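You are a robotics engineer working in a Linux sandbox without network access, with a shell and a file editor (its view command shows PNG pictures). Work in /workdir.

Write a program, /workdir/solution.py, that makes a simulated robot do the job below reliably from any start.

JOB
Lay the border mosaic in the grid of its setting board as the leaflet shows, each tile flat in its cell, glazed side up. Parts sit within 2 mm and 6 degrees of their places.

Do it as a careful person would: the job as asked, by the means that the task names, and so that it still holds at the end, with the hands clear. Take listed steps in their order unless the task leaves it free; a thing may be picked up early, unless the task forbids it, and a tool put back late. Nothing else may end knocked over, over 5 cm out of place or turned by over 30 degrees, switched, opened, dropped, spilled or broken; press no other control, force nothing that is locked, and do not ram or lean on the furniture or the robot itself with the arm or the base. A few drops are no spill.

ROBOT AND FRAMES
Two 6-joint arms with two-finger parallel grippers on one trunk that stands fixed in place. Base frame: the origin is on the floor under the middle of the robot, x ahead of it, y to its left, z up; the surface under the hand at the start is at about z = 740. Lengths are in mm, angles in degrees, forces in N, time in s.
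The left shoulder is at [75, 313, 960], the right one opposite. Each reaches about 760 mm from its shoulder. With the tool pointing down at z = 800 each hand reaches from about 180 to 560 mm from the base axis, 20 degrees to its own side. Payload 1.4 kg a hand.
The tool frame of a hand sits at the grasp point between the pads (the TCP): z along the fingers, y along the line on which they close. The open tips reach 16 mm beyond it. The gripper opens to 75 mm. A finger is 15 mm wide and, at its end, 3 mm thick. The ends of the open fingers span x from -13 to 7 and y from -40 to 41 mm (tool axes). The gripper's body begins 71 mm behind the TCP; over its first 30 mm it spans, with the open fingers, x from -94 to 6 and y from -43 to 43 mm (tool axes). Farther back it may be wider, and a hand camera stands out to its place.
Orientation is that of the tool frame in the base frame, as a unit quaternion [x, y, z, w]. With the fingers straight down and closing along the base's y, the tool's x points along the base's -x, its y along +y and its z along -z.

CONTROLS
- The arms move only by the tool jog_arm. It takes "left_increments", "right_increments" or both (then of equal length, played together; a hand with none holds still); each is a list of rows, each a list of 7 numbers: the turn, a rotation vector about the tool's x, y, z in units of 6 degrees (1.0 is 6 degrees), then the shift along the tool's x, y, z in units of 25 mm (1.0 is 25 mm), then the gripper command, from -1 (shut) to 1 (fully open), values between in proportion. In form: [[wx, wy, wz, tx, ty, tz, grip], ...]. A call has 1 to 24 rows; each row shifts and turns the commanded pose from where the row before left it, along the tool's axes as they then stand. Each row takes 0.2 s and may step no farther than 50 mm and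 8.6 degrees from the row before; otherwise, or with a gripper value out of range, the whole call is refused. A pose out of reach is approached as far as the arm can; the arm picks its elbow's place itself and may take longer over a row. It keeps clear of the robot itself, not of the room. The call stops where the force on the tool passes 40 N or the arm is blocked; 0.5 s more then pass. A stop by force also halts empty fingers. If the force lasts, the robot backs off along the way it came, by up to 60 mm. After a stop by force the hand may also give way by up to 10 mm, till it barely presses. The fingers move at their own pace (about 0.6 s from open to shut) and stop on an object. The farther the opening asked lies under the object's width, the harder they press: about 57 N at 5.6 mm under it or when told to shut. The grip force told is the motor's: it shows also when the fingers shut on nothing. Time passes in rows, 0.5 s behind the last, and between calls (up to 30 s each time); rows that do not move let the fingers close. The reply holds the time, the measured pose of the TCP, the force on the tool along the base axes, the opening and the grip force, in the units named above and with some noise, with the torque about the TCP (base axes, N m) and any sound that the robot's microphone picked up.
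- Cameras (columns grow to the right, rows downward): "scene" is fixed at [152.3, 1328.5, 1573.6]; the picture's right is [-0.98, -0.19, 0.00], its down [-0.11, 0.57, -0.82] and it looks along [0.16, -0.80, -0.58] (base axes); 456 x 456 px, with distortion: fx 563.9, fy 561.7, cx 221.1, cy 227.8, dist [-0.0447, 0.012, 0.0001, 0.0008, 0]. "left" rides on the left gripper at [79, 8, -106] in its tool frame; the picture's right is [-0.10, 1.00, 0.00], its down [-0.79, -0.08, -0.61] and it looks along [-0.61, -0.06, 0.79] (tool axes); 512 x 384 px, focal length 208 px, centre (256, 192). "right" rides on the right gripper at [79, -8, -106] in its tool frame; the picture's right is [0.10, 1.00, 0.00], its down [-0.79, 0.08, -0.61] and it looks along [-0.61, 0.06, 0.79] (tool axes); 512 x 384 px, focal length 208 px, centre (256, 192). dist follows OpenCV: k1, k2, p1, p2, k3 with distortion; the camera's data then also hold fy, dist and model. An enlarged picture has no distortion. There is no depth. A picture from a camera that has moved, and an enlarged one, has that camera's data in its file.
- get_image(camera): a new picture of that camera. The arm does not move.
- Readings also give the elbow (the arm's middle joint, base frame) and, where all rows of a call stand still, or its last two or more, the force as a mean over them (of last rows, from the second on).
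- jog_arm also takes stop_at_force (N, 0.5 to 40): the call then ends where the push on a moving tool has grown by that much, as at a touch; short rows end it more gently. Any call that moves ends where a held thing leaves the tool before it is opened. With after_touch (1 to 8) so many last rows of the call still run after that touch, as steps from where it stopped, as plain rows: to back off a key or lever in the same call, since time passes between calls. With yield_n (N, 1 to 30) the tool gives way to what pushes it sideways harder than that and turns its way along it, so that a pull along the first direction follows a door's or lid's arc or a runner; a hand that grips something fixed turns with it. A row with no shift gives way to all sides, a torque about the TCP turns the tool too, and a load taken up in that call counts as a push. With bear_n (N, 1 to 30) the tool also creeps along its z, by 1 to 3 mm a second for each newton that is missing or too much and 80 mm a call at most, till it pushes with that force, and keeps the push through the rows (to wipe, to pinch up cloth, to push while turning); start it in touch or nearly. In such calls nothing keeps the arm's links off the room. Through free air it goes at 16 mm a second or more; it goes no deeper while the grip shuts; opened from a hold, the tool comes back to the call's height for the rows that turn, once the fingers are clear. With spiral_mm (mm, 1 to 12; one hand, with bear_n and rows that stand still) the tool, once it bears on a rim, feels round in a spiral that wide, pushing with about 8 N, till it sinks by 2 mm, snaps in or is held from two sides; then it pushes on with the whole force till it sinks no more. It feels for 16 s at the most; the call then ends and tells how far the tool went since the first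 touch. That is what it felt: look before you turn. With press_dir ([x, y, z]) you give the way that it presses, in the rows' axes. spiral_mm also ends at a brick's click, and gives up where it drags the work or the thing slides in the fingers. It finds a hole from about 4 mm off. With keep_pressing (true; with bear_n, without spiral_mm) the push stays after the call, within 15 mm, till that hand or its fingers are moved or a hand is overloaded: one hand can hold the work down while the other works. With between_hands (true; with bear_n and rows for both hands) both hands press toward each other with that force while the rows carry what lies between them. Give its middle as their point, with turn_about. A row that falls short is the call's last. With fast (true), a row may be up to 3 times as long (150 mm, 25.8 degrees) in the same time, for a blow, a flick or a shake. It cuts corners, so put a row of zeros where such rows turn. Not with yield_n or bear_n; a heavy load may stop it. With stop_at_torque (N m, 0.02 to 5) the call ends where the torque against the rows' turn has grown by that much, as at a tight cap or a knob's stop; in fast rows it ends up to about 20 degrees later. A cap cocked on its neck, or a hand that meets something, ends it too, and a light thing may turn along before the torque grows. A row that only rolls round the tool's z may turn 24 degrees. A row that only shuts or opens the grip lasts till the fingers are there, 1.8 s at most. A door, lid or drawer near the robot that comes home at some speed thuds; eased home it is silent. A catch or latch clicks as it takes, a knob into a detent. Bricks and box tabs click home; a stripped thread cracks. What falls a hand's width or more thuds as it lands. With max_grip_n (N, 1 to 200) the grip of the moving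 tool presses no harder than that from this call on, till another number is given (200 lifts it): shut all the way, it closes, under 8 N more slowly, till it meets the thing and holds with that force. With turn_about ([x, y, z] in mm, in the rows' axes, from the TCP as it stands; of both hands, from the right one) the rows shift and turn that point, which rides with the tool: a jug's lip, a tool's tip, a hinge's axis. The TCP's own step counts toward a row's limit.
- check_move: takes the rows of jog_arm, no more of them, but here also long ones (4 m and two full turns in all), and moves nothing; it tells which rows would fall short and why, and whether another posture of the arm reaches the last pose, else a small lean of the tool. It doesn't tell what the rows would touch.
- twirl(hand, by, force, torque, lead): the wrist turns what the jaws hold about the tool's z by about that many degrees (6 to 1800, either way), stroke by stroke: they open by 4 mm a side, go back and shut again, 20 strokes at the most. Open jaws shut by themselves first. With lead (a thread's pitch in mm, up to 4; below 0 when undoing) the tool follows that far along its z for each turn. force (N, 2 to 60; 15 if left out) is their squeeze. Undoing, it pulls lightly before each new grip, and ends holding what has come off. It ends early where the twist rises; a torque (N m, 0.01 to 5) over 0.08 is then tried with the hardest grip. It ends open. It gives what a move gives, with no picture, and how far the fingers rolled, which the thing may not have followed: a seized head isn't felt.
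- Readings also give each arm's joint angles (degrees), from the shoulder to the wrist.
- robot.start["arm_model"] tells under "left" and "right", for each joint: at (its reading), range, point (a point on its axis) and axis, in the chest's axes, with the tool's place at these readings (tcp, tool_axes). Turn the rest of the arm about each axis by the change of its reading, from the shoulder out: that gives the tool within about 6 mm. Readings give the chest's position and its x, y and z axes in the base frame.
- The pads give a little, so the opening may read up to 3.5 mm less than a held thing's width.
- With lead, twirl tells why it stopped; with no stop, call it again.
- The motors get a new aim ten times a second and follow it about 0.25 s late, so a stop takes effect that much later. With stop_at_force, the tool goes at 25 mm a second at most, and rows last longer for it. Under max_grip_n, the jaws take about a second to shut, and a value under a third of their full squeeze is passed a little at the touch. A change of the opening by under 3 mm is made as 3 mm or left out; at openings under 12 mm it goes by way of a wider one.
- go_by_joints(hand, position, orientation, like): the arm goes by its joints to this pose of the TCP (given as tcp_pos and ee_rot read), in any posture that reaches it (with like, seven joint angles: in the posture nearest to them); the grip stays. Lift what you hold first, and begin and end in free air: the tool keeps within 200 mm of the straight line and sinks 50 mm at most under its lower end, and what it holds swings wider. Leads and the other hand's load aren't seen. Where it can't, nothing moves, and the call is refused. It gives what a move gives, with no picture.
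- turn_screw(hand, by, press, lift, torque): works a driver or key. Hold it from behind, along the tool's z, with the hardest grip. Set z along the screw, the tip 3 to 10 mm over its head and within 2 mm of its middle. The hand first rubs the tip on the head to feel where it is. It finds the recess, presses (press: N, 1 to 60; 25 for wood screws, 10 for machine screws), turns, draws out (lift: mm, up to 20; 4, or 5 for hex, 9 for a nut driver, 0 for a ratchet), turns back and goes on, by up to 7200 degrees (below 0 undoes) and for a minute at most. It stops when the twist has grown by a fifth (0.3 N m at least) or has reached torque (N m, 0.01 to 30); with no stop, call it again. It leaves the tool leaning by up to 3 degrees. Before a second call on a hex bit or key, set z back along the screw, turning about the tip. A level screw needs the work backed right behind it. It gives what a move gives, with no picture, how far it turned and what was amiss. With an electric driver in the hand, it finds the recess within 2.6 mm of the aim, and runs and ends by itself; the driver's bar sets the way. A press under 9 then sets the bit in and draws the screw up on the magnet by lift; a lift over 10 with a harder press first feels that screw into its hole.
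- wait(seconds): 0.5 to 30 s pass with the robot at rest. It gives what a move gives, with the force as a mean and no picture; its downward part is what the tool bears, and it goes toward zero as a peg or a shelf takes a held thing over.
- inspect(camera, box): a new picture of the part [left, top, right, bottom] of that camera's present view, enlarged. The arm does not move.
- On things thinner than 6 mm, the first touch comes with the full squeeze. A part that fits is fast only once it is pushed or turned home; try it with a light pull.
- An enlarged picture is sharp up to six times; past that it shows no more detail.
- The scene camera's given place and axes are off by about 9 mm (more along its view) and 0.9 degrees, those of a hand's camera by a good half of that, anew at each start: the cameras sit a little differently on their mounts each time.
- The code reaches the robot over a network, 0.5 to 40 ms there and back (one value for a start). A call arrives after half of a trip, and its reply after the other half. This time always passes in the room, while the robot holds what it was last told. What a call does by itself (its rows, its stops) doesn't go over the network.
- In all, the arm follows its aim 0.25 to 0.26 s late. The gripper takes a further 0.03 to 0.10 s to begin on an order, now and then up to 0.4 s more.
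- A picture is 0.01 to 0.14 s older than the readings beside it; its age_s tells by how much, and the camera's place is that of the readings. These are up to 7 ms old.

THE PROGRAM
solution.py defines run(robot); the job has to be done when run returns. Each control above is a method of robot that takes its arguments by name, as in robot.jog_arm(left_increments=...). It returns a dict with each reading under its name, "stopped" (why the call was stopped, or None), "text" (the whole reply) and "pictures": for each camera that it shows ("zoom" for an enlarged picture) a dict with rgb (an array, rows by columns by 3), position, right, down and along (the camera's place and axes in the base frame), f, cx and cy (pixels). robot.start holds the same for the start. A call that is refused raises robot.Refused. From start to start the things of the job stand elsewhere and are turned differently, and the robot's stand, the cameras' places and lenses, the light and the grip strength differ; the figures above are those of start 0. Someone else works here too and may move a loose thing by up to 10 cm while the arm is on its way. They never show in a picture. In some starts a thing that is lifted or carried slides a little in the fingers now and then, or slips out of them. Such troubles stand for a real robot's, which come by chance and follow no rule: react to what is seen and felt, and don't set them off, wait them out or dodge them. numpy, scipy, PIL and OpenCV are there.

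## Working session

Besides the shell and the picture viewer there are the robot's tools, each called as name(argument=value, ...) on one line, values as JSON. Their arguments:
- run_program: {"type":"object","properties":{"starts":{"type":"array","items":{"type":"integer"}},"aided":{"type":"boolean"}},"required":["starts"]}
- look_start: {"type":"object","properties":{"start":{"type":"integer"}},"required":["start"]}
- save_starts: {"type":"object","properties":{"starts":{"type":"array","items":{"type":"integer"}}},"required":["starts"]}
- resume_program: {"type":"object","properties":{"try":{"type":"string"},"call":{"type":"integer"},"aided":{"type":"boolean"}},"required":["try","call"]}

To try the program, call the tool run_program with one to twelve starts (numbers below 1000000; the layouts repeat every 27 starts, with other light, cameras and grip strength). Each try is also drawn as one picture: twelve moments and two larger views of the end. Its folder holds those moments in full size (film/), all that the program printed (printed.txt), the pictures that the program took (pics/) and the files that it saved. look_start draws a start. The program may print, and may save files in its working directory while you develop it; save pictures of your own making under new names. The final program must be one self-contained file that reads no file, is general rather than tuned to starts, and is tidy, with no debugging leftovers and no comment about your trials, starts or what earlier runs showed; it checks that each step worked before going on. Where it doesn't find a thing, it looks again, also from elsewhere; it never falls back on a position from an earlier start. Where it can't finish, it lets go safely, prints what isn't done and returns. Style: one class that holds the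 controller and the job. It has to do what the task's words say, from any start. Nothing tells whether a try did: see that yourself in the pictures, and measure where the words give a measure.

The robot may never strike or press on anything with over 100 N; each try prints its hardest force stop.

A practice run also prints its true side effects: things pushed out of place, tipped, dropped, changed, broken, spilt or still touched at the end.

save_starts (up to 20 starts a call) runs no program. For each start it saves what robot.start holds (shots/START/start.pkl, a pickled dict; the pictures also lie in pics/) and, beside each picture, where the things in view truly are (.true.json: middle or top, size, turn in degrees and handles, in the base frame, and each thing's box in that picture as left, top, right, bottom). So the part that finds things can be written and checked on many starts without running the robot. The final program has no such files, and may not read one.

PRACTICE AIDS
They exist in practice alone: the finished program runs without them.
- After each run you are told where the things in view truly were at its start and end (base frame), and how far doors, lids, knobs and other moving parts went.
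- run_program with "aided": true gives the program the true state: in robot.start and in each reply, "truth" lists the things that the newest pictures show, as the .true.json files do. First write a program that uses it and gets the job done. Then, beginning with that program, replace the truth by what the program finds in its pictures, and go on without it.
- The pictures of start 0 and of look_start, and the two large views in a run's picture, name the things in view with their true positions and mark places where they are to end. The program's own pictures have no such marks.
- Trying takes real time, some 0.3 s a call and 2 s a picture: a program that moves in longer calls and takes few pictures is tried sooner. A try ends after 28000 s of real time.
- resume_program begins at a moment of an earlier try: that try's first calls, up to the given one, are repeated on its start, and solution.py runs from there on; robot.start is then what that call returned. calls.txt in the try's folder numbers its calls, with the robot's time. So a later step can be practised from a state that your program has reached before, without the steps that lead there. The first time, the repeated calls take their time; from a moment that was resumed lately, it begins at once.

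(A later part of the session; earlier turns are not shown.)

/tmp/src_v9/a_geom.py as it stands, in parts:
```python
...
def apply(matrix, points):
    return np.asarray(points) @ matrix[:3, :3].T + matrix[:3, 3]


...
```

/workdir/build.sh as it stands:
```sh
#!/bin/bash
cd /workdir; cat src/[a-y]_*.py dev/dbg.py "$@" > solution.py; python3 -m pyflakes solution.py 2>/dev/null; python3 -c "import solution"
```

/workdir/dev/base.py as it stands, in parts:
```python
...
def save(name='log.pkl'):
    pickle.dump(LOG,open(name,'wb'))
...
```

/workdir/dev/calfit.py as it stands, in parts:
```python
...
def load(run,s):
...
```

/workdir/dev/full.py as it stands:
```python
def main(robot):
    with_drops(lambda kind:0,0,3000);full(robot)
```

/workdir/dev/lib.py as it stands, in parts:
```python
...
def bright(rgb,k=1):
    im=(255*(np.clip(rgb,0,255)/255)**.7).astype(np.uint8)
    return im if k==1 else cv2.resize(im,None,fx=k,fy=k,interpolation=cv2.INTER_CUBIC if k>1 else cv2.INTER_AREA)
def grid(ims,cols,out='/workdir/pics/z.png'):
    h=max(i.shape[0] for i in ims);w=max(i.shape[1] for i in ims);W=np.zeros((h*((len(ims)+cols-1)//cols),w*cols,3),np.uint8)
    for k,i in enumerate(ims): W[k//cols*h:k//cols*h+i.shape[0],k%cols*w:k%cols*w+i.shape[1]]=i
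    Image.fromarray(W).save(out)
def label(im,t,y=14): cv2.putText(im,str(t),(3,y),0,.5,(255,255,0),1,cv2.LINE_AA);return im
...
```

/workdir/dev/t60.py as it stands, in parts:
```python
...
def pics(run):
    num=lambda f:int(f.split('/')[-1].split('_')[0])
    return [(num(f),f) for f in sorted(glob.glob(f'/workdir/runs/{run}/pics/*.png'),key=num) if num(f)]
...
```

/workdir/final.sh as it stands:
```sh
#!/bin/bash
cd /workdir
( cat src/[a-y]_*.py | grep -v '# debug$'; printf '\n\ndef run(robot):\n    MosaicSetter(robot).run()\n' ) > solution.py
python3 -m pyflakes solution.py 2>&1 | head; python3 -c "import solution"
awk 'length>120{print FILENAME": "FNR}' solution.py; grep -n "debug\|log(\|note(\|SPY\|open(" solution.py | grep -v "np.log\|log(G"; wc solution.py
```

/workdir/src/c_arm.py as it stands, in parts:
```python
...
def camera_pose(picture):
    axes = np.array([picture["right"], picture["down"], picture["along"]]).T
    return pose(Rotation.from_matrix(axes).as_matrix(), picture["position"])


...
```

run_program(starts=[42,41,89,85,37,96], aided=true)

```text
start 42: the program ran to its end; ended at 107 s after 91 calls; force stops 0; side effects: none; picture: runs/036_start42/film.png
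truly, at the start (base frame, mm): wide bar tile middle [333.0, 167.0, 745.0], turned -12.0 degrees; lozenge tile middle [527.0, -183.0, 745.0], turned 117.0 degrees; narrow bar tile middle [489.0, 509.0, 745.0], turned 58.0 degrees; narrow bar tile middle [420.0, -26.0, 745.0], turned 108.0 degrees; corner tile middle [326.0, 33.0, 745.0], turned -171.0 degrees; corner tile middle [634.0, -71.0, 745.0], turned 38.0 degrees; corner tile middle [342.0, 442.0, 745.0], turned -96.0 degrees; corner tile middle [484.0, 420.0, 745.0], turned -19.0 degrees; pencil tile middle [682.0, 122.0, 747.0], turned 88.0 degrees; pencil tile middle [557.0, 80.0, 747.0], turned 84.0 degrees; wide bar tile middle [331.0, 272.0, 745.0], turned 143.0 degrees; lozenge tile middle [558.0, 605.0, 745.0], turned 22.0 degrees; narrow bar tile middle [511.0, -81.0, 745.0], turned -78.0 degrees; narrow bar tile middle [431.0, -140.0, 745.0], turned 18.0 degrees; corner tile middle [439.0, 578.0, 745.0], turned -56.0 degrees; corner tile middle [404.0, 686.0, 745.0], turned -66.0 degrees
truly, at the end (base frame, mm): wide bar tile middle [333.0, 167.0, 745.0], turned -12.0 degrees; lozenge tile middle [527.0, -183.0, 745.0], turned 117.0 degrees; narrow bar tile middle [489.0, 509.0, 745.0], turned 58.0 degrees; narrow bar tile middle [420.0, -26.0, 745.0], turned 108.0 degrees; corner tile middle [326.0, 33.0, 745.0], turned -171.0 degrees; corner tile middle [342.0, 442.0, 745.0], turned -96.0 degrees; corner tile middle [484.0, 420.0, 745.0], turned -19.0 degrees; pencil tile middle [682.0, 122.0, 747.0], turned 88.0 degrees; pencil tile middle [557.0, 80.0, 747.0], turned 84.0 degrees; wide bar tile middle [331.0, 272.0, 745.0], turned 143.0 degrees; lozenge tile middle [558.0, 605.0, 745.0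], turned 22.0 degrees; narrow bar tile middle [511.0, -81.0, 745.0], turned -78.0 degrees; narrow bar tile middle [431.0, -140.0, 745.0], turned 18.0 degrees; corner tile middle [439.0, 578.0, 745.0], turned -56.0 degrees; corner tile middle [404.0, 686.0, 745.0], turned -66.0 degrees; corner tile middle [621.0, -189.0, 745.0], turned 153.0 degrees
  91  107.3 survey [2, 4, 4, 2, 4, 4]
  91  107.3 hands ['left', 'right'] [array([0.08, 0.11, 4.68], dtype=float32), array([0.08, 0.1 , 4.77], dtype=float32)] 2
calls 91 sim 107.3 real 138 cpu 20

start 41: the program ran to its end; ended at 118 s after 108 calls; force stops 0; side effects: none; picture: runs/036_start41/film.png
truly, at the start (base frame, mm): wide bar tile middle [425.0, -228.0, 745.0], turned 95.0 degrees; lozenge tile middle [527.0, -209.0, 745.0], turned -13.0 degrees; narrow bar tile middle [235.0, 438.0, 745.0], turned -4.0 degrees; narrow bar tile middle [233.0, -180.0, 745.0], turned 54.0 degrees; corner tile middle [449.0, -81.0, 745.0], turned 48.0 degrees; corner tile middle [515.0, -131.0, 745.0], turned -172.0 degrees; corner tile middle [307.0, 429.0, 745.0], turned -87.0 degrees; corner tile middle [521.0, 518.0, 745.0], turned -68.0 degrees; pencil tile middle [393.0, -10.0, 747.0], turned 14.0 degrees; pencil tile middle [525.0, 64.0, 747.0], turned -5.0 degrees; wide bar tile middle [217.0, 540.0, 745.0], turned -27.0 degrees; lozenge tile middle [256.0, 688.0, 745.0], turned -23.0 degrees; narrow bar tile middle [527.0, 316.0, 745.0], turned 61.0 degrees; narrow bar tile middle [333.0, -195.0, 745.0], turned -117.0 degrees; corner tile middle [361.0, 439.0, 745.0], turned -76.0 degrees; corner tile middle [200.0, 315.0, 745.0], turned 145.0 degrees
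truly, at the end (base frame, mm): wide bar tile middle [425.0, -228.0, 745.0], turned 95.0 degrees; lozenge tile middle [527.0, -209.0, 745.0], turned -13.0 degrees; narrow bar tile middle [235.0, 438.0, 745.0], turned -4.0 degrees; narrow bar tile middle [233.0, -180.0, 745.0], turned 54.0 degrees; corner tile middle [449.0, -81.0, 745.0], turned 48.0 degrees; corner tile middle [515.0, -131.0, 745.0], turned -172.0 degrees; corner tile middle [307.0, 429.0, 745.0], turned -87.0 degrees; corner tile middle [521.0, 518.0, 745.0], turned -68.0 degrees; pencil tile middle [393.0, -10.0, 747.0], turned 14.0 degrees; pencil tile middle [525.0, 64.0, 747.0], turned -5.0 degrees; wide bar tile middle [217.0, 540.0, 745.0], turned -27.0 degrees; lozenge tile middle [256.0, 688.0, 745.0], turned -23.0 degrees; narrow bar tile middle [527.0, 316.0, 745.0], turned 61.0 degrees; narrow bar tile middle [333.0, -195.0, 745.0], turned -117.0 degrees; corner tile middle [361.0, 439.0, 745.0], turned -76.0 degrees; corner tile middle [200.0, 315.0, 745.0], turned 145.0 degrees
 108  117.9 survey [2, 4, 4, 2, 4, 4]
 108  117.9 hands ['left', 'right'] [array([0.09, 0.1 , 5.34], dtype=float32), array([0.08, 0.1 , 4.67], dtype=float32)] 2
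calls 108 sim 117.9 real 156 cpu 22

start 89: the program ran to its end; ended at 102 s after 89 calls; force stops 0; side effects: none; picture: runs/036_start89/film.png
truly, at the start (base frame, mm): wide bar tile middle [269.0, 227.0, 745.0], turned 150.0 degrees; lozenge tile middle [497.0, -110.0, 745.0], turned 23.0 degrees; narrow bar tile middle [296.0, 662.0, 745.0], turned 169.0 degrees; narrow bar tile middle [645.0, 126.0, 745.0], turned 21.0 degrees; corner tile middle [336.0, -22.0, 745.0], turned -166.0 degrees; corner tile middle [320.0, -95.0, 745.0], turned -16.0 degrees; corner tile middle [454.0, 479.0, 745.0], turned -116.0 degrees; corner tile middle [419.0, 750.0, 745.0], turned -106.0 degrees; pencil tile middle [625.0, 283.0, 747.0], turned -114.0 degrees; pencil tile middle [536.0, 215.0, 747.0], turned -91.0 degrees; wide bar tile middle [366.0, 577.0, 745.0], turned -91.0 degrees; lozenge tile middle [644.0, 659.0, 745.0], turned 46.0 degrees; narrow bar tile middle [394.0, -49.0, 745.0], turned -4.0 degrees; narrow bar tile middle [436.0, -246.0, 745.0], turned -78.0 degrees; corner tile middle [342.0, 471.0, 745.0], turned -95.0 degrees; corner tile middle [512.0, 553.0, 745.0], turned -107.0 degrees
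truly, at the end (base frame, mm): wide bar tile middle [269.0, 227.0, 745.0], turned 150.0 degrees; lozenge tile middle [497.0, -110.0, 745.0], turned 23.0 degrees; narrow bar tile middle [296.0, 662.0, 745.0], turned 169.0 degrees; narrow bar tile middle [645.0, 126.0, 745.0], turned 21.0 degrees; corner tile middle [336.0, -22.0, 745.0], turned -166.0 degrees; corner tile middle [454.0, 479.0, 745.0], turned -116.0 degrees; corner tile middle [419.0, 750.0, 745.0], turned -106.0 degrees; pencil tile middle [625.0, 283.0, 747.0], turned -114.0 degrees; pencil tile middle [536.0, 215.0, 747.0], turned -91.0 degrees; wide bar tile middle [366.0, 577.0, 745.0], turned -91.0 degrees; lozenge tile middle [644.0, 659.0, 745.0], turned 46.0 degrees; narrow bar tile middle [436.0, -246.0, 745.0], turned -78.0 degrees; corner tile middle [342.0, 471.0, 745.0], turned -95.0 degrees; corner tile middle [512.0, 553.0, 745.0], turned -107.0 degrees; corner tile middle [500.0, -18.0, 745.0], turned 133.0 degrees; corner tile middle [491.0, 722.0, 745.0], turned -177.0 degrees
  89  102.0 survey [2, 4, 4, 2, 4, 4]
  89  102.0 hands ['left', 'right'] [array([0.07, 0.11, 4.77], dtype=float32), array([0.09, 0.11, 4.8 ], dtype=float32)] 2
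calls 89 sim 102.0 real 132 cpu 19

start 85: the program ran to its end; ended at 143 s after 128 calls; force stops 0; side effects: none; picture: runs/036_start85/film.png
truly, at the start (base frame, mm): wide bar tile middle [556.0, -240.0, 745.0], turned 125.0 degrees; lozenge tile middle [534.0, -109.0, 745.0], turned -65.0 degrees; narrow bar tile middle [572.0, 396.0, 745.0], turned 166.0 degrees; narrow bar tile middle [606.0, -353.0, 745.0], turned 13.0 degrees; corner tile middle [293.0, -145.0, 745.0], turned 86.0 degrees; corner tile middle [260.0, -331.0, 745.0], turned 96.0 degrees; corner tile middle [304.0, 371.0, 745.0], turned -112.0 degrees; corner tile middle [230.0, 463.0, 745.0], turned -129.0 degrees; pencil tile middle [514.0, 222.0, 747.0], turned -63.0 degrees; pencil tile middle [221.0, 76.0, 747.0], turned 67.0 degrees; wide bar tile middle [225.0, 559.0, 745.0], turned -99.0 degrees; lozenge tile middle [349.0, 452.0, 745.0], turned 77.0 degrees; narrow bar tile middle [440.0, -219.0, 745.0], turned 108.0 degrees; narrow bar tile middle [401.0, -332.0, 745.0], turned 22.0 degrees; corner tile middle [431.0, 397.0, 745.0], turned 73.0 degrees; corner tile middle [217.0, 195.0, 745.0], turned 105.0 degrees
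truly, at the end (base frame, mm): wide bar tile middle [556.0, -240.0, 745.0], turned 125.0 degrees; lozenge tile middle [534.0, -109.0, 745.0], turned -65.0 degrees; narrow bar tile middle [572.0, 396.0, 745.0], turned 166.0 degrees; narrow bar tile middle [606.0, -353.0, 745.0], turned 13.0 degrees; corner tile middle [293.0, -145.0, 745.0], turned 86.0 degrees; corner tile middle [260.0, -331.0, 745.0], turned 96.0 degrees; corner tile middle [304.0, 371.0, 745.0], turned -112.0 degrees; corner tile middle [230.0, 463.0, 745.0], turned -129.0 degrees; pencil tile middle [514.0, 222.0, 747.0], turned -63.0 degrees; pencil tile middle [221.0, 76.0, 747.0], turned 67.0 degrees; wide bar tile middle [225.0, 559.0, 745.0], turned -99.0 degrees; lozenge tile middle [349.0, 452.0, 745.0], turned 77.0 degrees; narrow bar tile middle [440.0, -219.0, 745.0], turned 108.0 degrees; narrow bar tile middle [401.0, -332.0, 745.0], turned 22.0 degrees; corner tile middle [431.0, 397.0, 745.0], turned 73.0 degrees; corner tile middle [217.0, 195.0, 745.0], turned 105.0 degrees
 128  143.4 survey [2, 4, 4, 2, 4, 4]
 128  143.4 hands ['left', 'right'] [array([0.09, 0.1 , 4.65], dtype=float32), array([0.09, 0.11, 4.55], dtype=float32)] 2
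calls 128 sim 143.4 real 185 cpu 26

start 37: the program ran to its end; ended at 137 s after 127 calls; force stops 0; side effects: none; picture: runs/036_start37/film.png
truly, at the start (base frame, mm): wide bar tile middle [339.0, 313.0, 745.0], turned 27.0 degrees; lozenge tile middle [424.0, 166.0, 745.0], turned -37.0 degrees; narrow bar tile middle [-76.0, 743.0, 745.0], turned 82.0 degrees; narrow bar tile middle [479.0, 315.0, 745.0], turned 113.0 degrees; corner tile middle [548.0, 529.0, 745.0], turned 70.0 degrees; corner tile middle [624.0, 357.0, 745.0], turned -21.0 degrees; corner tile middle [32.0, 727.0, 745.0], turned -24.0 degrees; corner tile middle [125.0, 742.0, 745.0], turned -135.0 degrees; pencil tile middle [410.0, 382.0, 747.0], turned 176.0 degrees; pencil tile middle [376.0, 533.0, 747.0], turned 130.0 degrees; wide bar tile middle [-165.0, 699.0, 745.0], turned -153.0 degrees; lozenge tile middle [-66.0, 887.0, 745.0], turned 168.0 degrees; narrow bar tile middle [303.0, 154.0, 745.0], turned -167.0 degrees; narrow bar tile middle [241.0, 246.0, 745.0], turned -63.0 degrees; corner tile middle [-195.0, 770.0, 745.0], turned -113.0 degrees; corner tile middle [229.0, 740.0, 745.0], turned -159.0 degrees
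truly, at the end (base frame, mm): wide bar tile middle [339.0, 313.0, 745.0], turned 27.0 degrees; lozenge tile middle [424.0, 166.0, 745.0], turned -37.0 degrees; narrow bar tile middle [-76.0, 743.0, 745.0], turned 82.0 degrees; narrow bar tile middle [479.0, 315.0, 745.0], turned 113.0 degrees; corner tile middle [548.0, 529.0, 745.0], turned 70.0 degrees; corner tile middle [624.0, 357.0, 745.0], turned -21.0 degrees; corner tile middle [32.0, 727.0, 745.0], turned -24.0 degrees; corner tile middle [125.0, 742.0, 745.0], turned -135.0 degrees; pencil tile middle [410.0, 382.0, 747.0], turned 176.0 degrees; pencil tile middle [376.0, 533.0, 747.0], turned 130.0 degrees; wide bar tile middle [-165.0, 699.0, 745.0], turned -153.0 degrees; lozenge tile middle [-66.0, 887.0, 745.0], turned 168.0 degrees; narrow bar tile middle [303.0, 154.0, 745.0], turned -167.0 degrees; narrow bar tile middle [241.0, 246.0, 745.0], turned -63.0 degrees; corner tile middle [-195.0, 770.0, 745.0], turned -113.0 degrees; corner tile middle [229.0, 740.0, 745.0], turned -159.0 degrees
 127  136.7 survey [2, 4, 4, 2, 4, 4]
 127  136.7 hands ['left'] [array([0.08, 0.09, 4.63], dtype=float32)] 2
calls 127 sim 136.7 real 165 cpu 18

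start 96: the program ran to its end; ended at 103 s after 89 calls; force stops 0; side effects: none; picture: runs/036_start96/film.png
truly, at the start (base frame, mm): wide bar tile middle [333.0, 167.0, 745.0], turned -12.0 degrees; lozenge tile middle [527.0, -183.0, 745.0], turned 117.0 degrees; narrow bar tile middle [489.0, 509.0, 745.0], turned 58.0 degrees; narrow bar tile middle [420.0, -26.0, 745.0], turned 108.0 degrees; corner tile middle [326.0, 33.0, 745.0], turned -171.0 degrees; corner tile middle [634.0, -71.0, 745.0], turned 38.0 degrees; corner tile middle [342.0, 442.0, 745.0], turned -96.0 degrees; corner tile middle [484.0, 420.0, 745.0], turned -19.0 degrees; pencil tile middle [682.0, 122.0, 747.0], turned 88.0 degrees; pencil tile middle [557.0, 80.0, 747.0], turned 84.0 degrees; wide bar tile middle [331.0, 272.0, 745.0], turned 143.0 degrees; lozenge tile middle [558.0, 605.0, 745.0], turned 22.0 degrees; narrow bar tile middle [511.0, -81.0, 745.0], turned -78.0 degrees; narrow bar tile middle [431.0, -140.0, 745.0], turned 18.0 degrees; corner tile middle [439.0, 578.0, 745.0], turned -56.0 degrees; corner tile middle [404.0, 686.0, 745.0], turned -66.0 degrees
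truly, at the end (base frame, mm): wide bar tile middle [333.0, 167.0, 745.0], turned -12.0 degrees; lozenge tile middle [527.0, -183.0, 745.0], turned 117.0 degrees; narrow bar tile middle [489.0, 509.0, 745.0], turned 58.0 degrees; narrow bar tile middle [420.0, -26.0, 745.0], turned 108.0 degrees; corner tile middle [326.0, 33.0, 745.0], turned -171.0 degrees; corner tile middle [634.0, -71.0, 745.0], turned 38.0 degrees; corner tile middle [342.0, 442.0, 745.0], turned -96.0 degrees; corner tile middle [484.0, 420.0, 745.0], turned -19.0 degrees; pencil tile middle [682.0, 122.0, 747.0], turned 88.0 degrees; pencil tile middle [557.0, 80.0, 747.0], turned 84.0 degrees; wide bar tile middle [331.0, 272.0, 745.0], turned 143.0 degrees; lozenge tile middle [558.0, 605.0, 745.0], turned 22.0 degrees; narrow bar tile middle [511.0, -81.0, 745.0], turned -78.0 degrees; narrow bar tile middle [431.0, -140.0, 745.0], turned 18.0 degrees; corner tile middle [439.0, 578.0, 745.0], turned -56.0 degrees; corner tile middle [404.0, 686.0, 745.0], turned -66.0 degrees
  89  102.8 survey [2, 4, 4, 2, 4, 4]
  89  102.8 hands ['left', 'right'] [array([0.1 , 0.1 , 4.91], dtype=float32), array([0.08, 0.1 , 4.9 ], dtype=float32)] 2
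calls 89 sim 102.8 real 136 cpu 21
```

```bash
cd /workdir && ./build.sh dev/full.py; cp -r src /tmp/src_v10
```

```text
(no output)
```

run_program(starts=[41,42], aided=true)

```text
start 41: the program ran to its end; ended at 1833 s after 1673 calls; force stops 0; side effects: none; picture: runs/037_start41/film.png
truly, at the start (base frame, mm): wide bar tile middle [425.0, -228.0, 745.0], turned 95.0 degrees; lozenge tile middle [527.0, -209.0, 745.0], turned -13.0 degrees; narrow bar tile middle [235.0, 438.0, 745.0], turned -4.0 degrees; narrow bar tile middle [233.0, -180.0, 745.0], turned 54.0 degrees; corner tile middle [449.0, -81.0, 745.0], turned 48.0 degrees; corner tile middle [515.0, -131.0, 745.0], turned -172.0 degrees; corner tile middle [307.0, 429.0, 745.0], turned -87.0 degrees; corner tile middle [521.0, 518.0, 745.0], turned -68.0 degrees; pencil tile middle [393.0, -10.0, 747.0], turned 14.0 degrees; pencil tile middle [525.0, 64.0, 747.0], turned -5.0 degrees; wide bar tile middle [217.0, 540.0, 745.0], turned -27.0 degrees; lozenge tile middle [256.0, 688.0, 745.0], turned -23.0 degrees; narrow bar tile middle [527.0, 316.0, 745.0], turned 61.0 degrees; narrow bar tile middle [333.0, -195.0, 745.0], turned -117.0 degrees; corner tile middle [361.0, 439.0, 745.0], turned -76.0 degrees; corner tile middle [200.0, 315.0, 745.0], turned 145.0 degrees
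truly, at the end (base frame, mm): wide bar tile middle [358.0, 187.0, 767.0], turned -90.0 degrees; lozenge tile middle [358.0, 136.0, 767.0], turned 90.0 degrees; narrow bar tile middle [358.0, 69.0, 767.0], turned -90.0 degrees; narrow bar tile middle [357.0, 209.0, 767.0], turned -90.0 degrees; corner tile middle [341.0, 116.0, 767.0], turned 90.0 degrees; corner tile middle [375.0, 154.0, 767.0], turned -90.0 degrees; corner tile middle [375.0, 256.0, 767.0], turned -90.0 degrees; corner tile middle [341.0, 296.0, 767.0], turned 90.0 degrees; pencil tile middle [399.0, 271.0, 769.0], turned -90.0 degrees; pencil tile middle [399.0, 130.0, 769.0], turned -90.0 degrees; wide bar tile middle [358.0, 327.0, 767.0], turned 90.0 degrees; lozenge tile middle [358.0, 276.0, 767.0], turned -90.0 degrees; narrow bar tile middle [358.0, 229.0, 767.0], turned -90.0 degrees; narrow bar tile middle [358.0, 87.0, 767.0], turned -90.0 degrees; corner tile middle [341.0, 257.0, 767.0], turned 90.0 degrees; corner tile middle [375.0, 295.0, 767.0], turned -90.0 degrees
Trying again, as the white corner isn't where it was.
Trying again, as the wide bar doesn't lie as it should.
Trying again, as a pencil slipped out of the fingers.
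The mosaic is laid: every tile was seen to be down in its cell.
{'TILE': 29, 'FERRY': 8, 'DRAG': 0, 'RELEASE': 20, 'SEAT': 5, 'TROUBLE': 3, 'slipped': 1, 'SEARCH': 3, 'DOUBT': 5}
calls 1673 sim 1833.3 real 2493 cpu 309

start 42: the program ran to its end; ended at 2203 s after 1741 calls; force stops 0; side effects: none; picture: runs/037_start42/film.png
truly, at the start (base frame, mm): wide bar tile middle [333.0, 167.0, 745.0], turned -12.0 degrees; lozenge tile middle [527.0, -183.0, 745.0], turned 117.0 degrees; narrow bar tile middle [489.0, 509.0, 745.0], turned 58.0 degrees; narrow bar tile middle [420.0, -26.0, 745.0], turned 108.0 degrees; corner tile middle [326.0, 33.0, 745.0], turned -171.0 degrees; corner tile middle [634.0, -71.0, 745.0], turned 38.0 degrees; corner tile middle [342.0, 442.0, 745.0], turned -96.0 degrees; corner tile middle [484.0, 420.0, 745.0], turned -19.0 degrees; pencil tile middle [682.0, 122.0, 747.0], turned 88.0 degrees; pencil tile middle [557.0, 80.0, 747.0], turned 84.0 degrees; wide bar tile middle [331.0, 272.0, 745.0], turned 143.0 degrees; lozenge tile middle [558.0, 605.0, 745.0], turned 22.0 degrees; narrow bar tile middle [511.0, -81.0, 745.0], turned -78.0 degrees; narrow bar tile middle [431.0, -140.0, 745.0], turned 18.0 degrees; corner tile middle [439.0, 578.0, 745.0], turned -56.0 degrees; corner tile middle [404.0, 686.0, 745.0], turned -66.0 degrees
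truly, at the end (base frame, mm): wide bar tile middle [458.0, 187.0, 767.0], turned 90.0 degrees; lozenge tile middle [458.0, 276.0, 767.0], turned 90.0 degrees; narrow bar tile middle [458.0, 228.0, 767.0], turned -90.0 degrees; narrow bar tile middle [459.0, 68.0, 767.0], turned 90.0 degrees; corner tile middle [441.0, 256.0, 767.0], turned 90.0 degrees; corner tile middle [474.0, 155.0, 767.0], turned -90.0 degrees; corner tile middle [474.0, 256.0, 767.0], turned -90.0 degrees; corner tile middle [475.0, 115.0, 767.0], turned -89.0 degrees; pencil tile middle [499.0, 130.0, 769.0], turned -90.0 degrees; pencil tile middle [417.0, 270.0, 769.0], turned -90.0 degrees; wide bar tile middle [458.0, 328.0, 767.0], turned -90.0 degrees; lozenge tile middle [457.0, 135.0, 767.0], turned -90.0 degrees; narrow bar tile middle [458.0, 88.0, 767.0], turned 90.0 degrees; narrow bar tile middle [458.0, 210.0, 767.0], turned -90.0 degrees; corner tile middle [474.0, 296.0, 767.0], turned -90.0 degrees; corner tile middle [441.0, 115.0, 767.0], turned 90.0 degrees
Trying again, as the lozenge needs another grasp.
Trying again, as the pencil sits askew in the fingers.
Trying again, as the pencil wasn't gripped by its sides.
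Trying again, as the pencil isn't where it was.
The mosaic is laid: every tile was seen to be down in its cell.
{'TILE': 35, 'FERRY': 10, 'DRAG': 3, 'RELEASE': 20, 'SEAT': 5, 'TROUBLE': 4, 'slipped': 0, 'SEARCH': 5, 'DOUBT': 3}
calls 1741 sim 2203.0 real 3245 cpu 644
```

```bash
cd /workdir; for r in 037_start41 037_start42; do echo $r; grep "TROUBLE\|DRAG\|SEARCH\|FOUND\|DOUBT\|truth\|  !" runs/$r/log.txt | grep -v check_move | cut -c1-150; grep LAID runs/$r/log.txt | awk '{print $NF}' | tr '\n' ' '; echo; grep AGAIN runs/$r/log.txt | awk '{print $NF}' | tr '\n' ' '; echo; done; ls runs/037_start41/film; python3 - <<'EOF'
from PIL import Image
import glob
W=Image.new('RGB',(1280,800))
for i,r in enumerate(('037_start41','037_start42')):
    W.paste(Image.open(f'/workdir/runs/{r}/film.png').crop((0,600,1280,1000)),(0,400*i))
W.save('/workdir/pics/z.png')
EOF
```

```text
037_start41
 328  350.6 TROUBLE Trouble the white corner isn't where it was
 775  797.8 TROUBLE Trouble the wide bar doesn't lie as it should
 780  807.8 SEARCH wide bar [ 417.11 -230.25  742.29] wide bar [ 415.61 -230.25  742.29   96.56] 0.90
 783  810.4 FOUND wide bar [ 417.29 -229.5   741.44] 94.84 2.20 1.43
 783  810.4    truth ('wide bar tile', [425.0, -228.0, 745.0], 95.0, 0, [740.0, 751.0])
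1087 1113.8 DOUBT narrow bar [-28.51   0.34]
1206 1234.0   ! jog_arm stopped in row 5 (left hand): the held thing left the tool; the commanded pose is now the measured one llow a turn about the t
1206 1234.0 TROUBLE Trouble a pencil slipped out of the fingers
1209 1238.4 SEARCH pencil [319.4  269.37 742.29] pencil [230.9  272.37 742.29  86.63] 0.54
1213 1243.6 FOUND pencil on its side [228.52 272.24 741.67] -92.22 2.20 1.47
1213 1243.6    truth ('corner tile', [341.0, 257.0, 767.0], 90.0, 0, [762.0, 773.0])
1239 1291.7 SEARCH pencil [296.47 406.73 742.29] pencil [291.97 414.23 742.29  28.15] 0.92
1242 1297.3 FOUND pencil [294.35 414.51 739.13] 28.82 1.99 1.22
1242 1297.3    truth ('wide bar tile', [358.0, 327.0, 767.0], 90.0, 0, [762.0, 773.0])
1276 1338.5 DOUBT narrow bar [-28.32  -0.32]
1276 1338.5 DOUBT narrow bar [-9.33 -0.22]
1442 1509.1 DOUBT narrow bar [-9.34 -0.17]
1498 1577.0 DOUBT narrow bar [131.8    0.09]
0.58 0.60 0.58 0.61 0.66 0.62 0.62 0.59 0.62 0.58 0.62 0.58 0.49 0.64 0.54 0.47 0.55 0.53 0.58 0.49 0.57 0.64 0.60 0.64 0.65 
0.53 0.54 0.53 0.56 0.62 0.59 0.60 0.57 0.61 0.58 0.62 0.61 0.64 0.65 0.61 0.60 0.64 0.62 0.61 0.59 0.59 0.62 0.58 0.67 0.59 
037_start42
 158  202.3 TROUBLE Trouble the lozenge needs another grasp
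1081 1191.9 TROUBLE Trouble the pencil sits askew in the fingers
1197 1309.7 DOUBT wide bar [13.28  0.03]
1208 1357.8 DRAG left 20.00 [-38.64  10.35   0.  ]
1290 1493.1 DRAG left 35.00 [-129.9   75.     0. ]
1324 1543.8 TROUBLE Trouble the pencil wasn't gripped by its sides
1327 1548.4 SEARCH pencil [549.24 339.54 740.62] pencil [550.74 338.04 740.62 116.95] 0.84
1331 1555.2 FOUND pencil on its side [552.11 337.93 740.08] -63.03 3.39 1.31
1331 1555.2    truth ('corner tile', [474.0, 296.0, 767.0], -90.0, 0, [762.0, 773.0])
1361 1600.0 SEARCH pencil [362.41 464.57 740.62] pencil [366.91 467.57 740.62 149.44] 0.89
1365 1606.3 FOUND pencil on its side [368.98 467.45 738.73] -31.01 2.26 1.36
1365 1606.3    truth ('wide bar tile', [458.0, 328.0, 767.0], -90.0, 0, [762.0, 773.0])
1390 1652.7 SEARCH pencil [372.4  464.23 740.62] pencil [365.93 463.74 740.62  86.63] 0.88
1393 1657.9 FOUND pencil [366.59 465.75 738.52] 87.59 0.70 1.39
1393 1657.9    truth ('wide bar tile', [458.0, 328.0, 767.0], -90.0, 0, [762.0, 773.0])
1436 1708.6 DOUBT narrow bar [-9.62  0.24]
1436 1708.6 DOUBT narrow bar [131.9   0.4]
1455 1764.4 DRAG left 35.00 [-106.07  106.07    0.  ]
1482 1805.2 TROUBLE Trouble the pencil isn't where it was
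1485 1807.5 SEARCH pencil [578.28 219.22 740.62] pencil [545.28 228.22 740.62  80.13] 0.80
1489 1814.0 FOUND pencil on its side [547.09 228.62 736.88] -99.67 3.86 1.21
1489 1814.0    truth ('pencil tile', [543.0, 233.0, 746.0], 81.0, 90, [740.0, 752.0])
1513 1861.3 SEARCH pencil [451.68 441.51 740.62] pencil [446.12 444.92 740.62  49.81] 0.89
1516 1867.0 FOUND pencil [448.34 445.86 733.43] 50.19 2.88 1.24
1516 1867.0    truth ('pencil tile', [446.0, 451.0, 747.0], 50.0, 0, [740.0, 754.0])
0.42 0.53 0.58 0.54 0.51 0.51 0.55 0.44 0.53 0.57 0.53 0.43 0.50 0.54 0.37 0.48 0.40 0.48 0.48 0.50 0.37 0.42 0.45 0.40 0.42 
0.54 0.47 0.41 0.49 0.46 0.56 0.62 0.52 0.60 0.58 0.52 0.56 0.52 0.52 0.52 0.44 0.46 0.49 0.38 0.44 0.45 0.41 0.46 
00_0s.png
01_51s.png
02_103s.png
03_165s.png
04_267s.png
05_416s.png
06_669s.png
07_825s.png
08_1017s.png
09_1253s.png
10_1542s.png
11_1833s.png
```

View /workdir/pics/z.png

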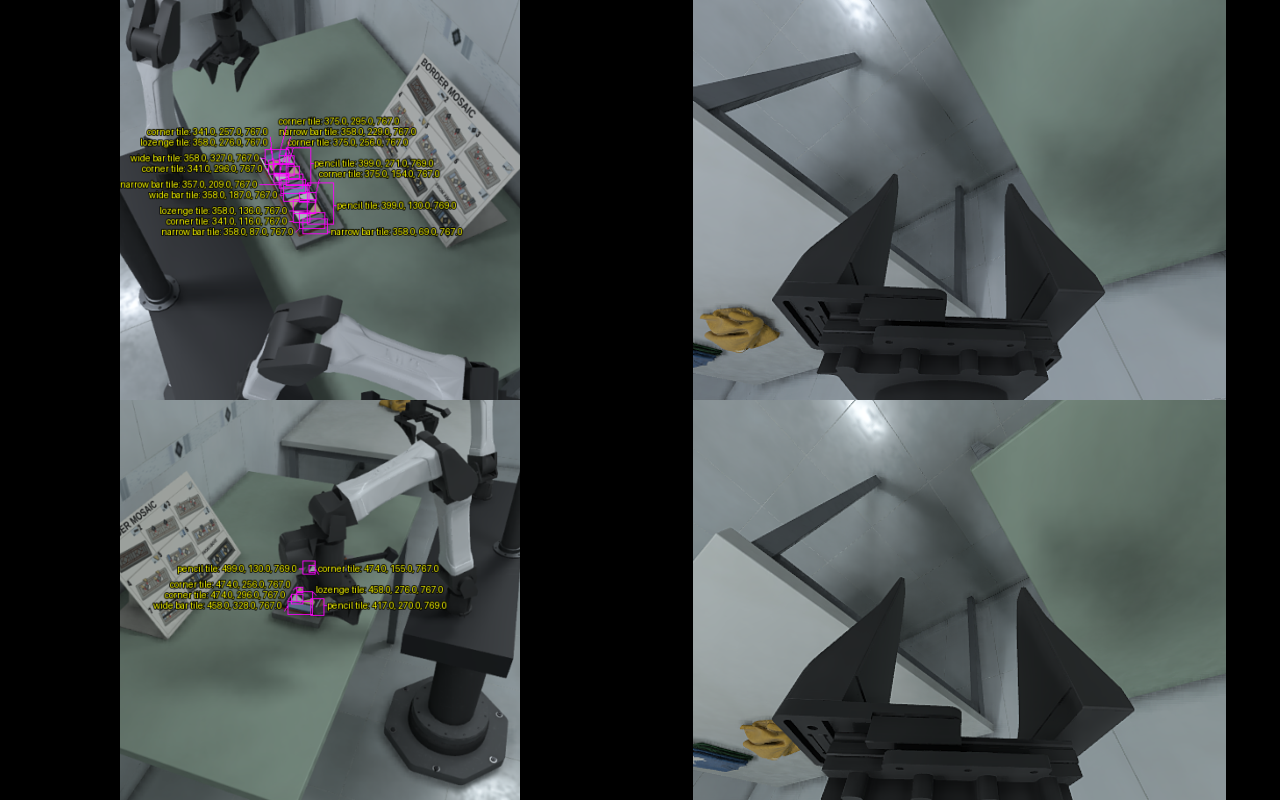

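```bash
cd /workdir && sed -i 's/python3 -m pyflakes solution.py 2>&1 | head; //' final.sh && ./final.sh; cp solution.py /tmp/final_v10.py; cat > dev/endview.py <<'EOF'
"""Shows, for final-build runs, wide pictures from the last look over the mosaic."""
import sys,glob,json,numpy as np,cv2
from PIL import Image
ims=[]
for run in sys.argv[1:]:
    num=lambda f:int(f.split('/')[-1].split('_')[0])
    fs=sorted(glob.glob(f'/workdir/runs/{run}/pics/*.png'),key=num)[-16:]
    for f in [fs[i] for i in (1,3,5,7,9,13)]:
        im=np.array(Image.open(f).convert('RGB'));im=(255*(im/255)**.7).astype(np.uint8);im=cv2.resize(im,(448,336))
        cv2.putText(im,run+' '+f.split('/')[-1],(3,14),0,.5,(255,255,0),1,cv2.LINE_AA);ims.append(im)
W=np.zeros((336*((len(ims)+2)//3),448*3,3),np.uint8)
for k,i in enumerate(ims): W[k//3*336:k//3*336+336,k%3*448:k%3*448+448]=i
Image.fromarray(W).save('/workdir/pics/z.png')
EOF
```

```text
  2041  12921 107071 solution.py
```

run_program(starts=[16,17])

```text
start 16: the program ran to its end; ended at 2577 s after 2260 calls; force stops 0; side effects: none; picture: runs/038_start16/film.png
truly, at the start (base frame, mm): wide bar tile middle [256.0, -79.0, 745.0], turned 86.0 degrees; lozenge tile middle [522.0, 139.0, 745.0], turned -119.0 degrees; narrow bar tile middle [467.0, 392.0, 745.0], turned -65.0 degrees; narrow bar tile middle [210.0, 81.0, 745.0], turned -145.0 degrees; corner tile middle [329.0, 60.0, 745.0], turned -43.0 degrees; corner tile middle [376.0, 1.0, 745.0], turned 22.0 degrees; corner tile middle [419.0, 559.0, 745.0], turned -110.0 degrees; corner tile middle [522.0, 785.0, 745.0], turned 162.0 degrees; pencil tile middle [526.0, 301.0, 747.0], turned 92.0 degrees; pencil tile middle [562.0, -46.0, 747.0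], turned 39.0 degrees; wide bar tile middle [430.0, 478.0, 745.0], turned 19.0 degrees; lozenge tile middle [185.0, 407.0, 745.0], turned 69.0 degrees; narrow bar tile middle [241.0, -119.0, 745.0], turned -95.0 degrees; narrow bar tile middle [447.0, -146.0, 745.0], turned 123.0 degrees; corner tile middle [345.0, 733.0, 745.0], turned 52.0 degrees; corner tile middle [245.0, 630.0, 745.0], turned 103.0 degrees
truly, at the end (base frame, mm): wide bar tile middle [256.0, -79.0, 745.0], turned 86.0 degrees; lozenge tile middle [308.0, 376.0, 767.0], turned -89.0 degrees; narrow bar tile middle [467.0, 392.0, 745.0], turned -65.0 degrees; corner tile middle [329.0, 60.0, 745.0], turned -43.0 degrees; corner tile middle [376.0, 1.0, 745.0], turned 22.0 degrees; corner tile middle [419.0, 559.0, 745.0], turned -110.0 degrees; corner tile middle [522.0, 785.0, 745.0], turned 162.0 degrees; pencil tile middle [526.0, 301.0, 747.0], turned 92.0 degrees; pencil tile middle [562.0, -46.0, 747.0], turned 39.0 degrees; wide bar tile middle [430.0, 478.0, 745.0], turned 19.0 degrees; lozenge tile middle [185.0, 407.0, 745.0], turned 69.0 degrees; narrow bar tile middle [241.0, -119.0, 745.0], turned -95.0 degrees; corner tile middle [345.0, 733.0, 745.0], turned 52.0 degrees; corner tile middle [245.0, 630.0, 745.0], turned 103.0 degrees; corner tile middle [309.0, 1.0, 745.0], turned 66.0 degrees; corner tile middle [291.0, 539.0, 745.0], turned -130.0 degrees
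has gone missing.
Trying again, as no lozenge was found.
Trying again, as a lozenge has gone missing.
Trying again, as a lozenge has gone missing.
Trying again, as no lozenge was found.
Trying again, as a lozenge has gone missing.
Trying again, as a lozenge has gone missing.
Trying again, as no lozenge was found.
Trying again, as a lozenge has gone missing.
Trying again, as a lozenge has gone missing.
Trying again, as no lozenge was found.
Trying again, as a lozenge has gone missing.
Trying again, as a lozenge has gone missing.
Trying again, as no lozenge was found.
Trying again, as a lozenge has gone missing.
Trying again, as a lozenge has gone missing.
Trying again, as no lozenge was found.
Trying again, as a lozenge has gone missing.
Trying again, as a lozenge has gone missing.
Trying again, as no lozenge was found.
Trying again, as a lozenge has gone missing.
Trying again, as a lozenge has gone missing.
Trying again, as no lozenge was found.
Trying again, as a lozenge has gone missing.
Trying again, as a lozenge has gone missing.
Trying again, as no lozenge was found.
Trying again, as a lozenge has gone missing.
Trying again, as a lozenge has gone missing.
Trying again, as no lozenge was found.
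Trying again, as a lozenge has gone missing.
Trying again, as a lozenge has gone missing.
Trying again, as no lozenge was found.
Trying again, as a lozenge has gone missing.
Trying again, as a lozenge has gone missing.
Trying again, as no lozenge was found.
Trying again, as a lozenge has gone missing.
Trying again, as a lozenge has gone missing.
Trying again, as no lozenge was found.
Trying again, as a lozenge has gone missing.
Trying again, as a lozenge has gone missing.
Trying again, as no lozenge was found.
Trying again, as a lozenge has gone missing.
Trying again, as a lozenge has gone missing.
Trying again, as no lozenge was found.
Trying again, as a lozenge has gone missing.
Trying again, as a lozenge has gone missing.
Trying again, as no lozenge was found.
Trying again, as a lozenge has gone missing.
Trying again, as a lozenge has gone missing.
Trying again, as no lozenge was found.
Trying again, as a lozenge has gone missing.
Trying again, as a lozenge has gone missing.
Not done, as not every lozenge could be laid. Still to be laid: lozenge, white corner, white corner, white corner, white corner, yellow corner, yellow corner, yellow corner, yellow corner, wide bar, wide bar, narrow bar, narrow bar, narrow bar, narrow bar, pencil, pencil, pencil, pencil.

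start 17: the program ran to its end; ended at 2029 s after 1788 calls; force stops 0; side effects: none; picture: runs/038_start17/film.png
truly, at the start (base frame, mm): wide bar tile middle [422.0, -175.0, 745.0], turned -99.0 degrees; lozenge tile middle [564.0, -21.0, 745.0], turned 42.0 degrees; narrow bar tile middle [715.0, 511.0, 745.0], turned -22.0 degrees; narrow bar tile middle [430.0, -344.0, 745.0], turned 174.0 degrees; corner tile middle [518.0, -301.0, 745.0], turned 98.0 degrees; corner tile middle [321.0, -204.0, 745.0], turned -163.0 degrees; corner tile middle [366.0, 360.0, 745.0], turned -92.0 degrees; corner tile middle [289.0, 471.0, 745.0], turned 13.0 degrees; pencil tile middle [292.0, -16.0, 747.0], turned 94.0 degrees; pencil tile middle [514.0, 108.0, 747.0], turned -86.0 degrees; wide bar tile middle [279.0, 222.0, 745.0], turned 155.0 degrees; lozenge tile middle [552.0, 343.0, 745.0], turned -177.0 degrees; narrow bar tile middle [586.0, -201.0, 745.0], turned 17.0 degrees; narrow bar tile middle [344.0, -84.0, 745.0], turned 23.0 degrees; corner tile middle [400.0, 615.0, 745.0], turned 140.0 degrees; corner tile middle [460.0, 475.0, 745.0], turned -18.0 degrees
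truly, at the end (base frame, mm): wide bar tile middle [408.0, 136.0, 767.0], turned 90.0 degrees; lozenge tile middle [408.0, 85.0, 767.0], turned 90.0 degrees; narrow bar tile middle [408.0, 19.0, 767.0], turned -90.0 degrees; narrow bar tile middle [408.0, 159.0, 767.0], turned -90.0 degrees; corner tile middle [425.0, 105.0, 767.0], turned -91.0 degrees; corner tile middle [392.0, 66.0, 767.0], turned 90.0 degrees; corner tile middle [425.0, 206.0, 767.0], turned -90.0 degrees; corner tile middle [391.0, 245.0, 767.0], turned 90.0 degrees; pencil tile middle [367.0, 221.0, 769.0], turned -90.0 degrees; pencil tile middle [449.0, 221.0, 769.0], turned 90.0 degrees; wide bar tile middle [408.0, 277.0, 767.0], turned -90.0 degrees; lozenge tile middle [408.0, 226.0, 767.0], turned -90.0 degrees; narrow bar tile middle [408.0, 37.0, 767.0], turned 90.0 degrees; narrow bar tile middle [408.0, 178.0, 767.0], turned -90.0 degrees; corner tile middle [424.0, 246.0, 767.0], turned -90.0 degrees; corner tile middle [392.0, 207.0, 767.0], turned 90.0 degrees
Trying again, as the lozenge needs another grasp.
Trying again, as the wide bar doesn't lie as it should.
Trying again, as the narrow bar isn't where it was.
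Trying again, as the narrow bar isn't at its cell.
Trying again, as the pencil wasn't gripped by its sides.
The mosaic is laid: every tile was seen to be down in its cell.
```

```bash
cd /workdir; uniq -c runs/038_start16/printed.txt | head -6; cat > /tmp/a.py <<'EOF'
__name__='x';exec(open('/workdir/dev/t60.py').read())
P=np.array([185,407,750.]);ims=[];res=[]
for n,f in pics('038_start16'):
    c=json.load(open(f[:-4]+'.json'));l=apply(inv(camera_pose(c)),P)
    if l[2]<20: continue
    p=np.array([c['cx'],c['cy']])+c['f']*l[:2]/l[2]
    if (p>-10).all() and (p<[522,394]).all(): res.append((n,f,p,norm(l),c['position']))
print(len(res),[(r[0],*r[2].round().astype(int).tolist(),int(r[3])) for r in res[:45]])
for n,f,p,d,pos in [res[int(i)] for i in np.linspace(0,min(len(res),45)-1,12)]:
    im=bright(np.array(Image.open(f).convert('RGB')));cv2.circle(im,tuple(int(x) for x in p),40,(255,0,0),1);ims.append(label(cv2.resize(im,(448,336)),f'{n} {d:.0f}'))
grid(ims,3)
EOF
python3 /tmp/a.py
```

```text
      1 Trying again, as no lozenge was found.
      2 Trying again, as a lozenge has gone missing.
      1 Trying again, as no lozenge was found.
      2 Trying again, as a lozenge has gone missing.
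      1 Trying again, as no lozenge was found.
      2 Trying again, as a lozenge has gone missing.
159 [(18, 449, -10, 260), (22, 390, 186, 289), (28, 429, 41, 241), (52, 469, 221, 449), (53, 450, 314, 449), (57, 372, 340, 449), (58, 490, 309, 449), (64, 348, 334, 445), (69, 209, 162, 423), (70, 447, 338, 423), (75, 517, 276, 420), (87, 521, 173, 406), (94, 500, 273, 464), (100, 502, 271, 445), (104, 456, 148, 439), (273, 357, 27, 273), (277, 228, 186, 194), (292, 348, 33, 271), (297, 228, 185, 191), (304, 227, 23, 256), (357, 357, 30, 272), (362, 227, 188, 197), (375, 347, 34, 265), (380, 225, 192, 198), (387, 229, 22, 252), (391, 230, 161, 190), (444, 355, 31, 274), (448, 227, 194, 194), (461, 349, 38, 270), (466, 227, 183, 196), (473, 230, 28, 254), (501, 195, -7, 315), (525, 357, 30, 267), (529, 227, 196, 196), (543, 349, 34, 268), (547, 230, 189, 194), (554, 227, 30, 252), (604, 357, 30, 275), (608, 227, 187, 193), (622, 350, 38, 269), (626, 225, 189, 198), (634, 228, 25, 251), (638, 222, 153, 189), (689, 357, 25, 271), (694, 227, 186, 197)]
```

View /workdir/pics/z.png

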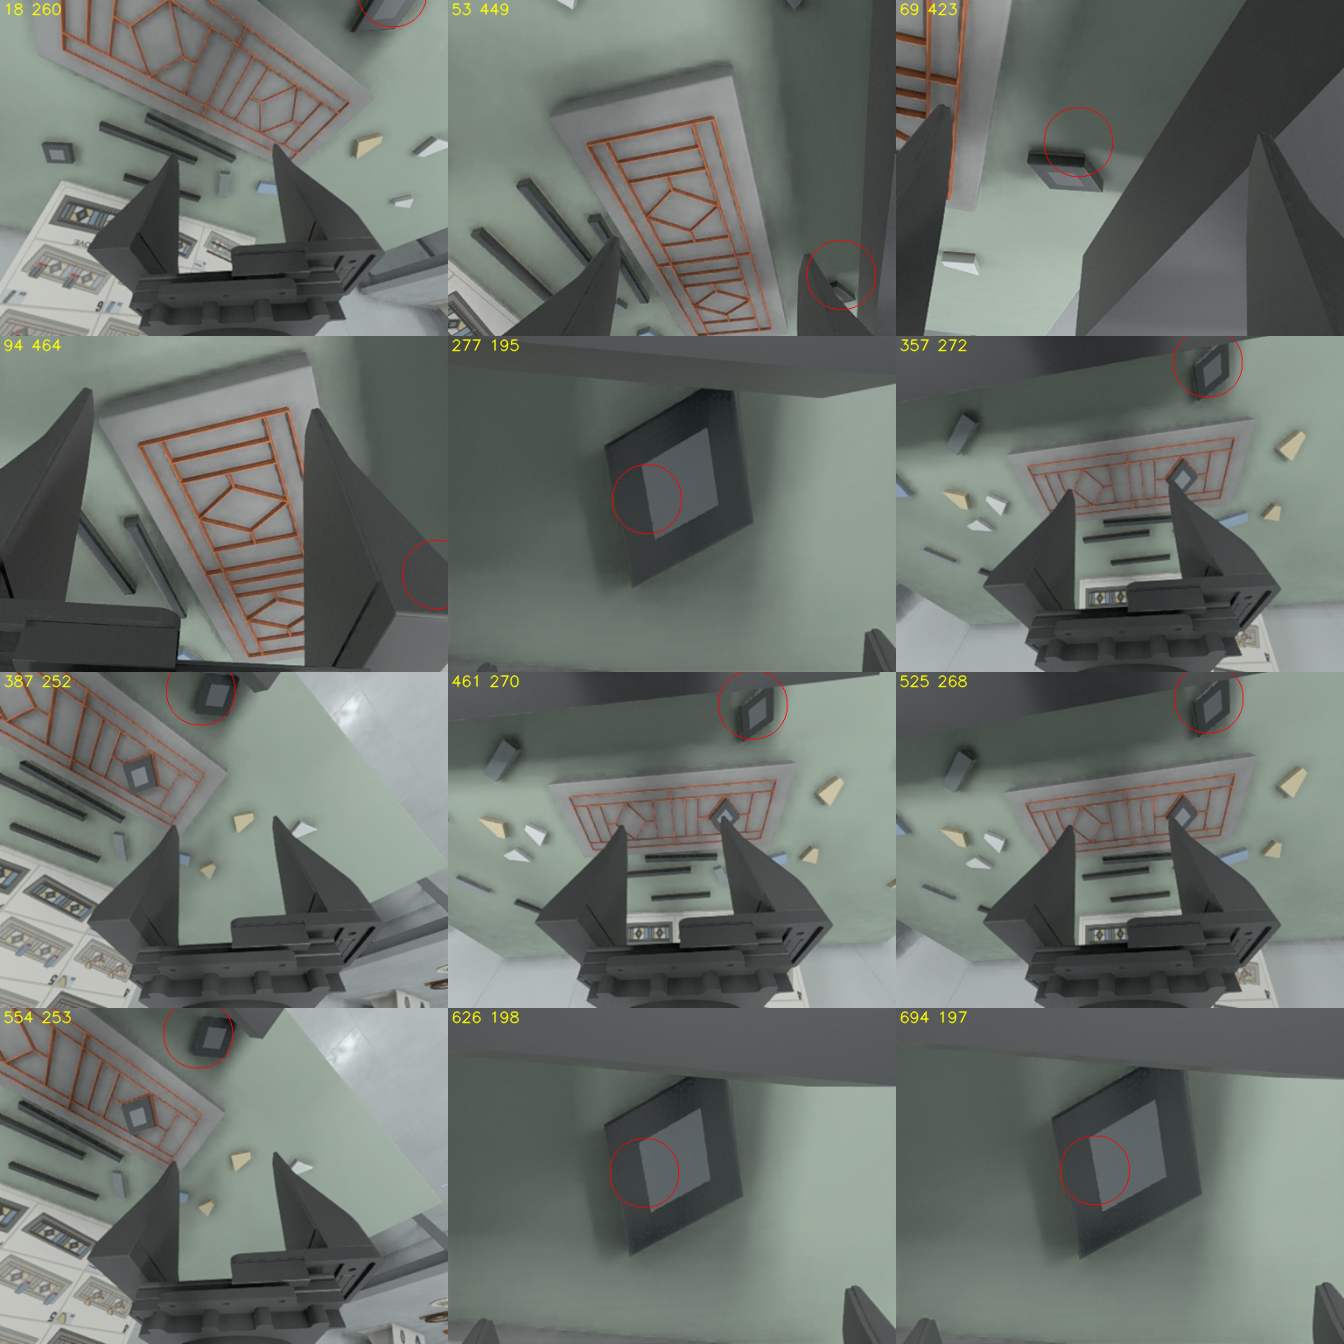

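save_starts(starts=[16,17])

```text
shots/16: start.pkl, pics/000_scene.true.json, pics/000_right.true.json, pics/000_left.true.json
shots/17: start.pkl, pics/000_scene.true.json, pics/000_right.true.json, pics/000_left.true.json
```

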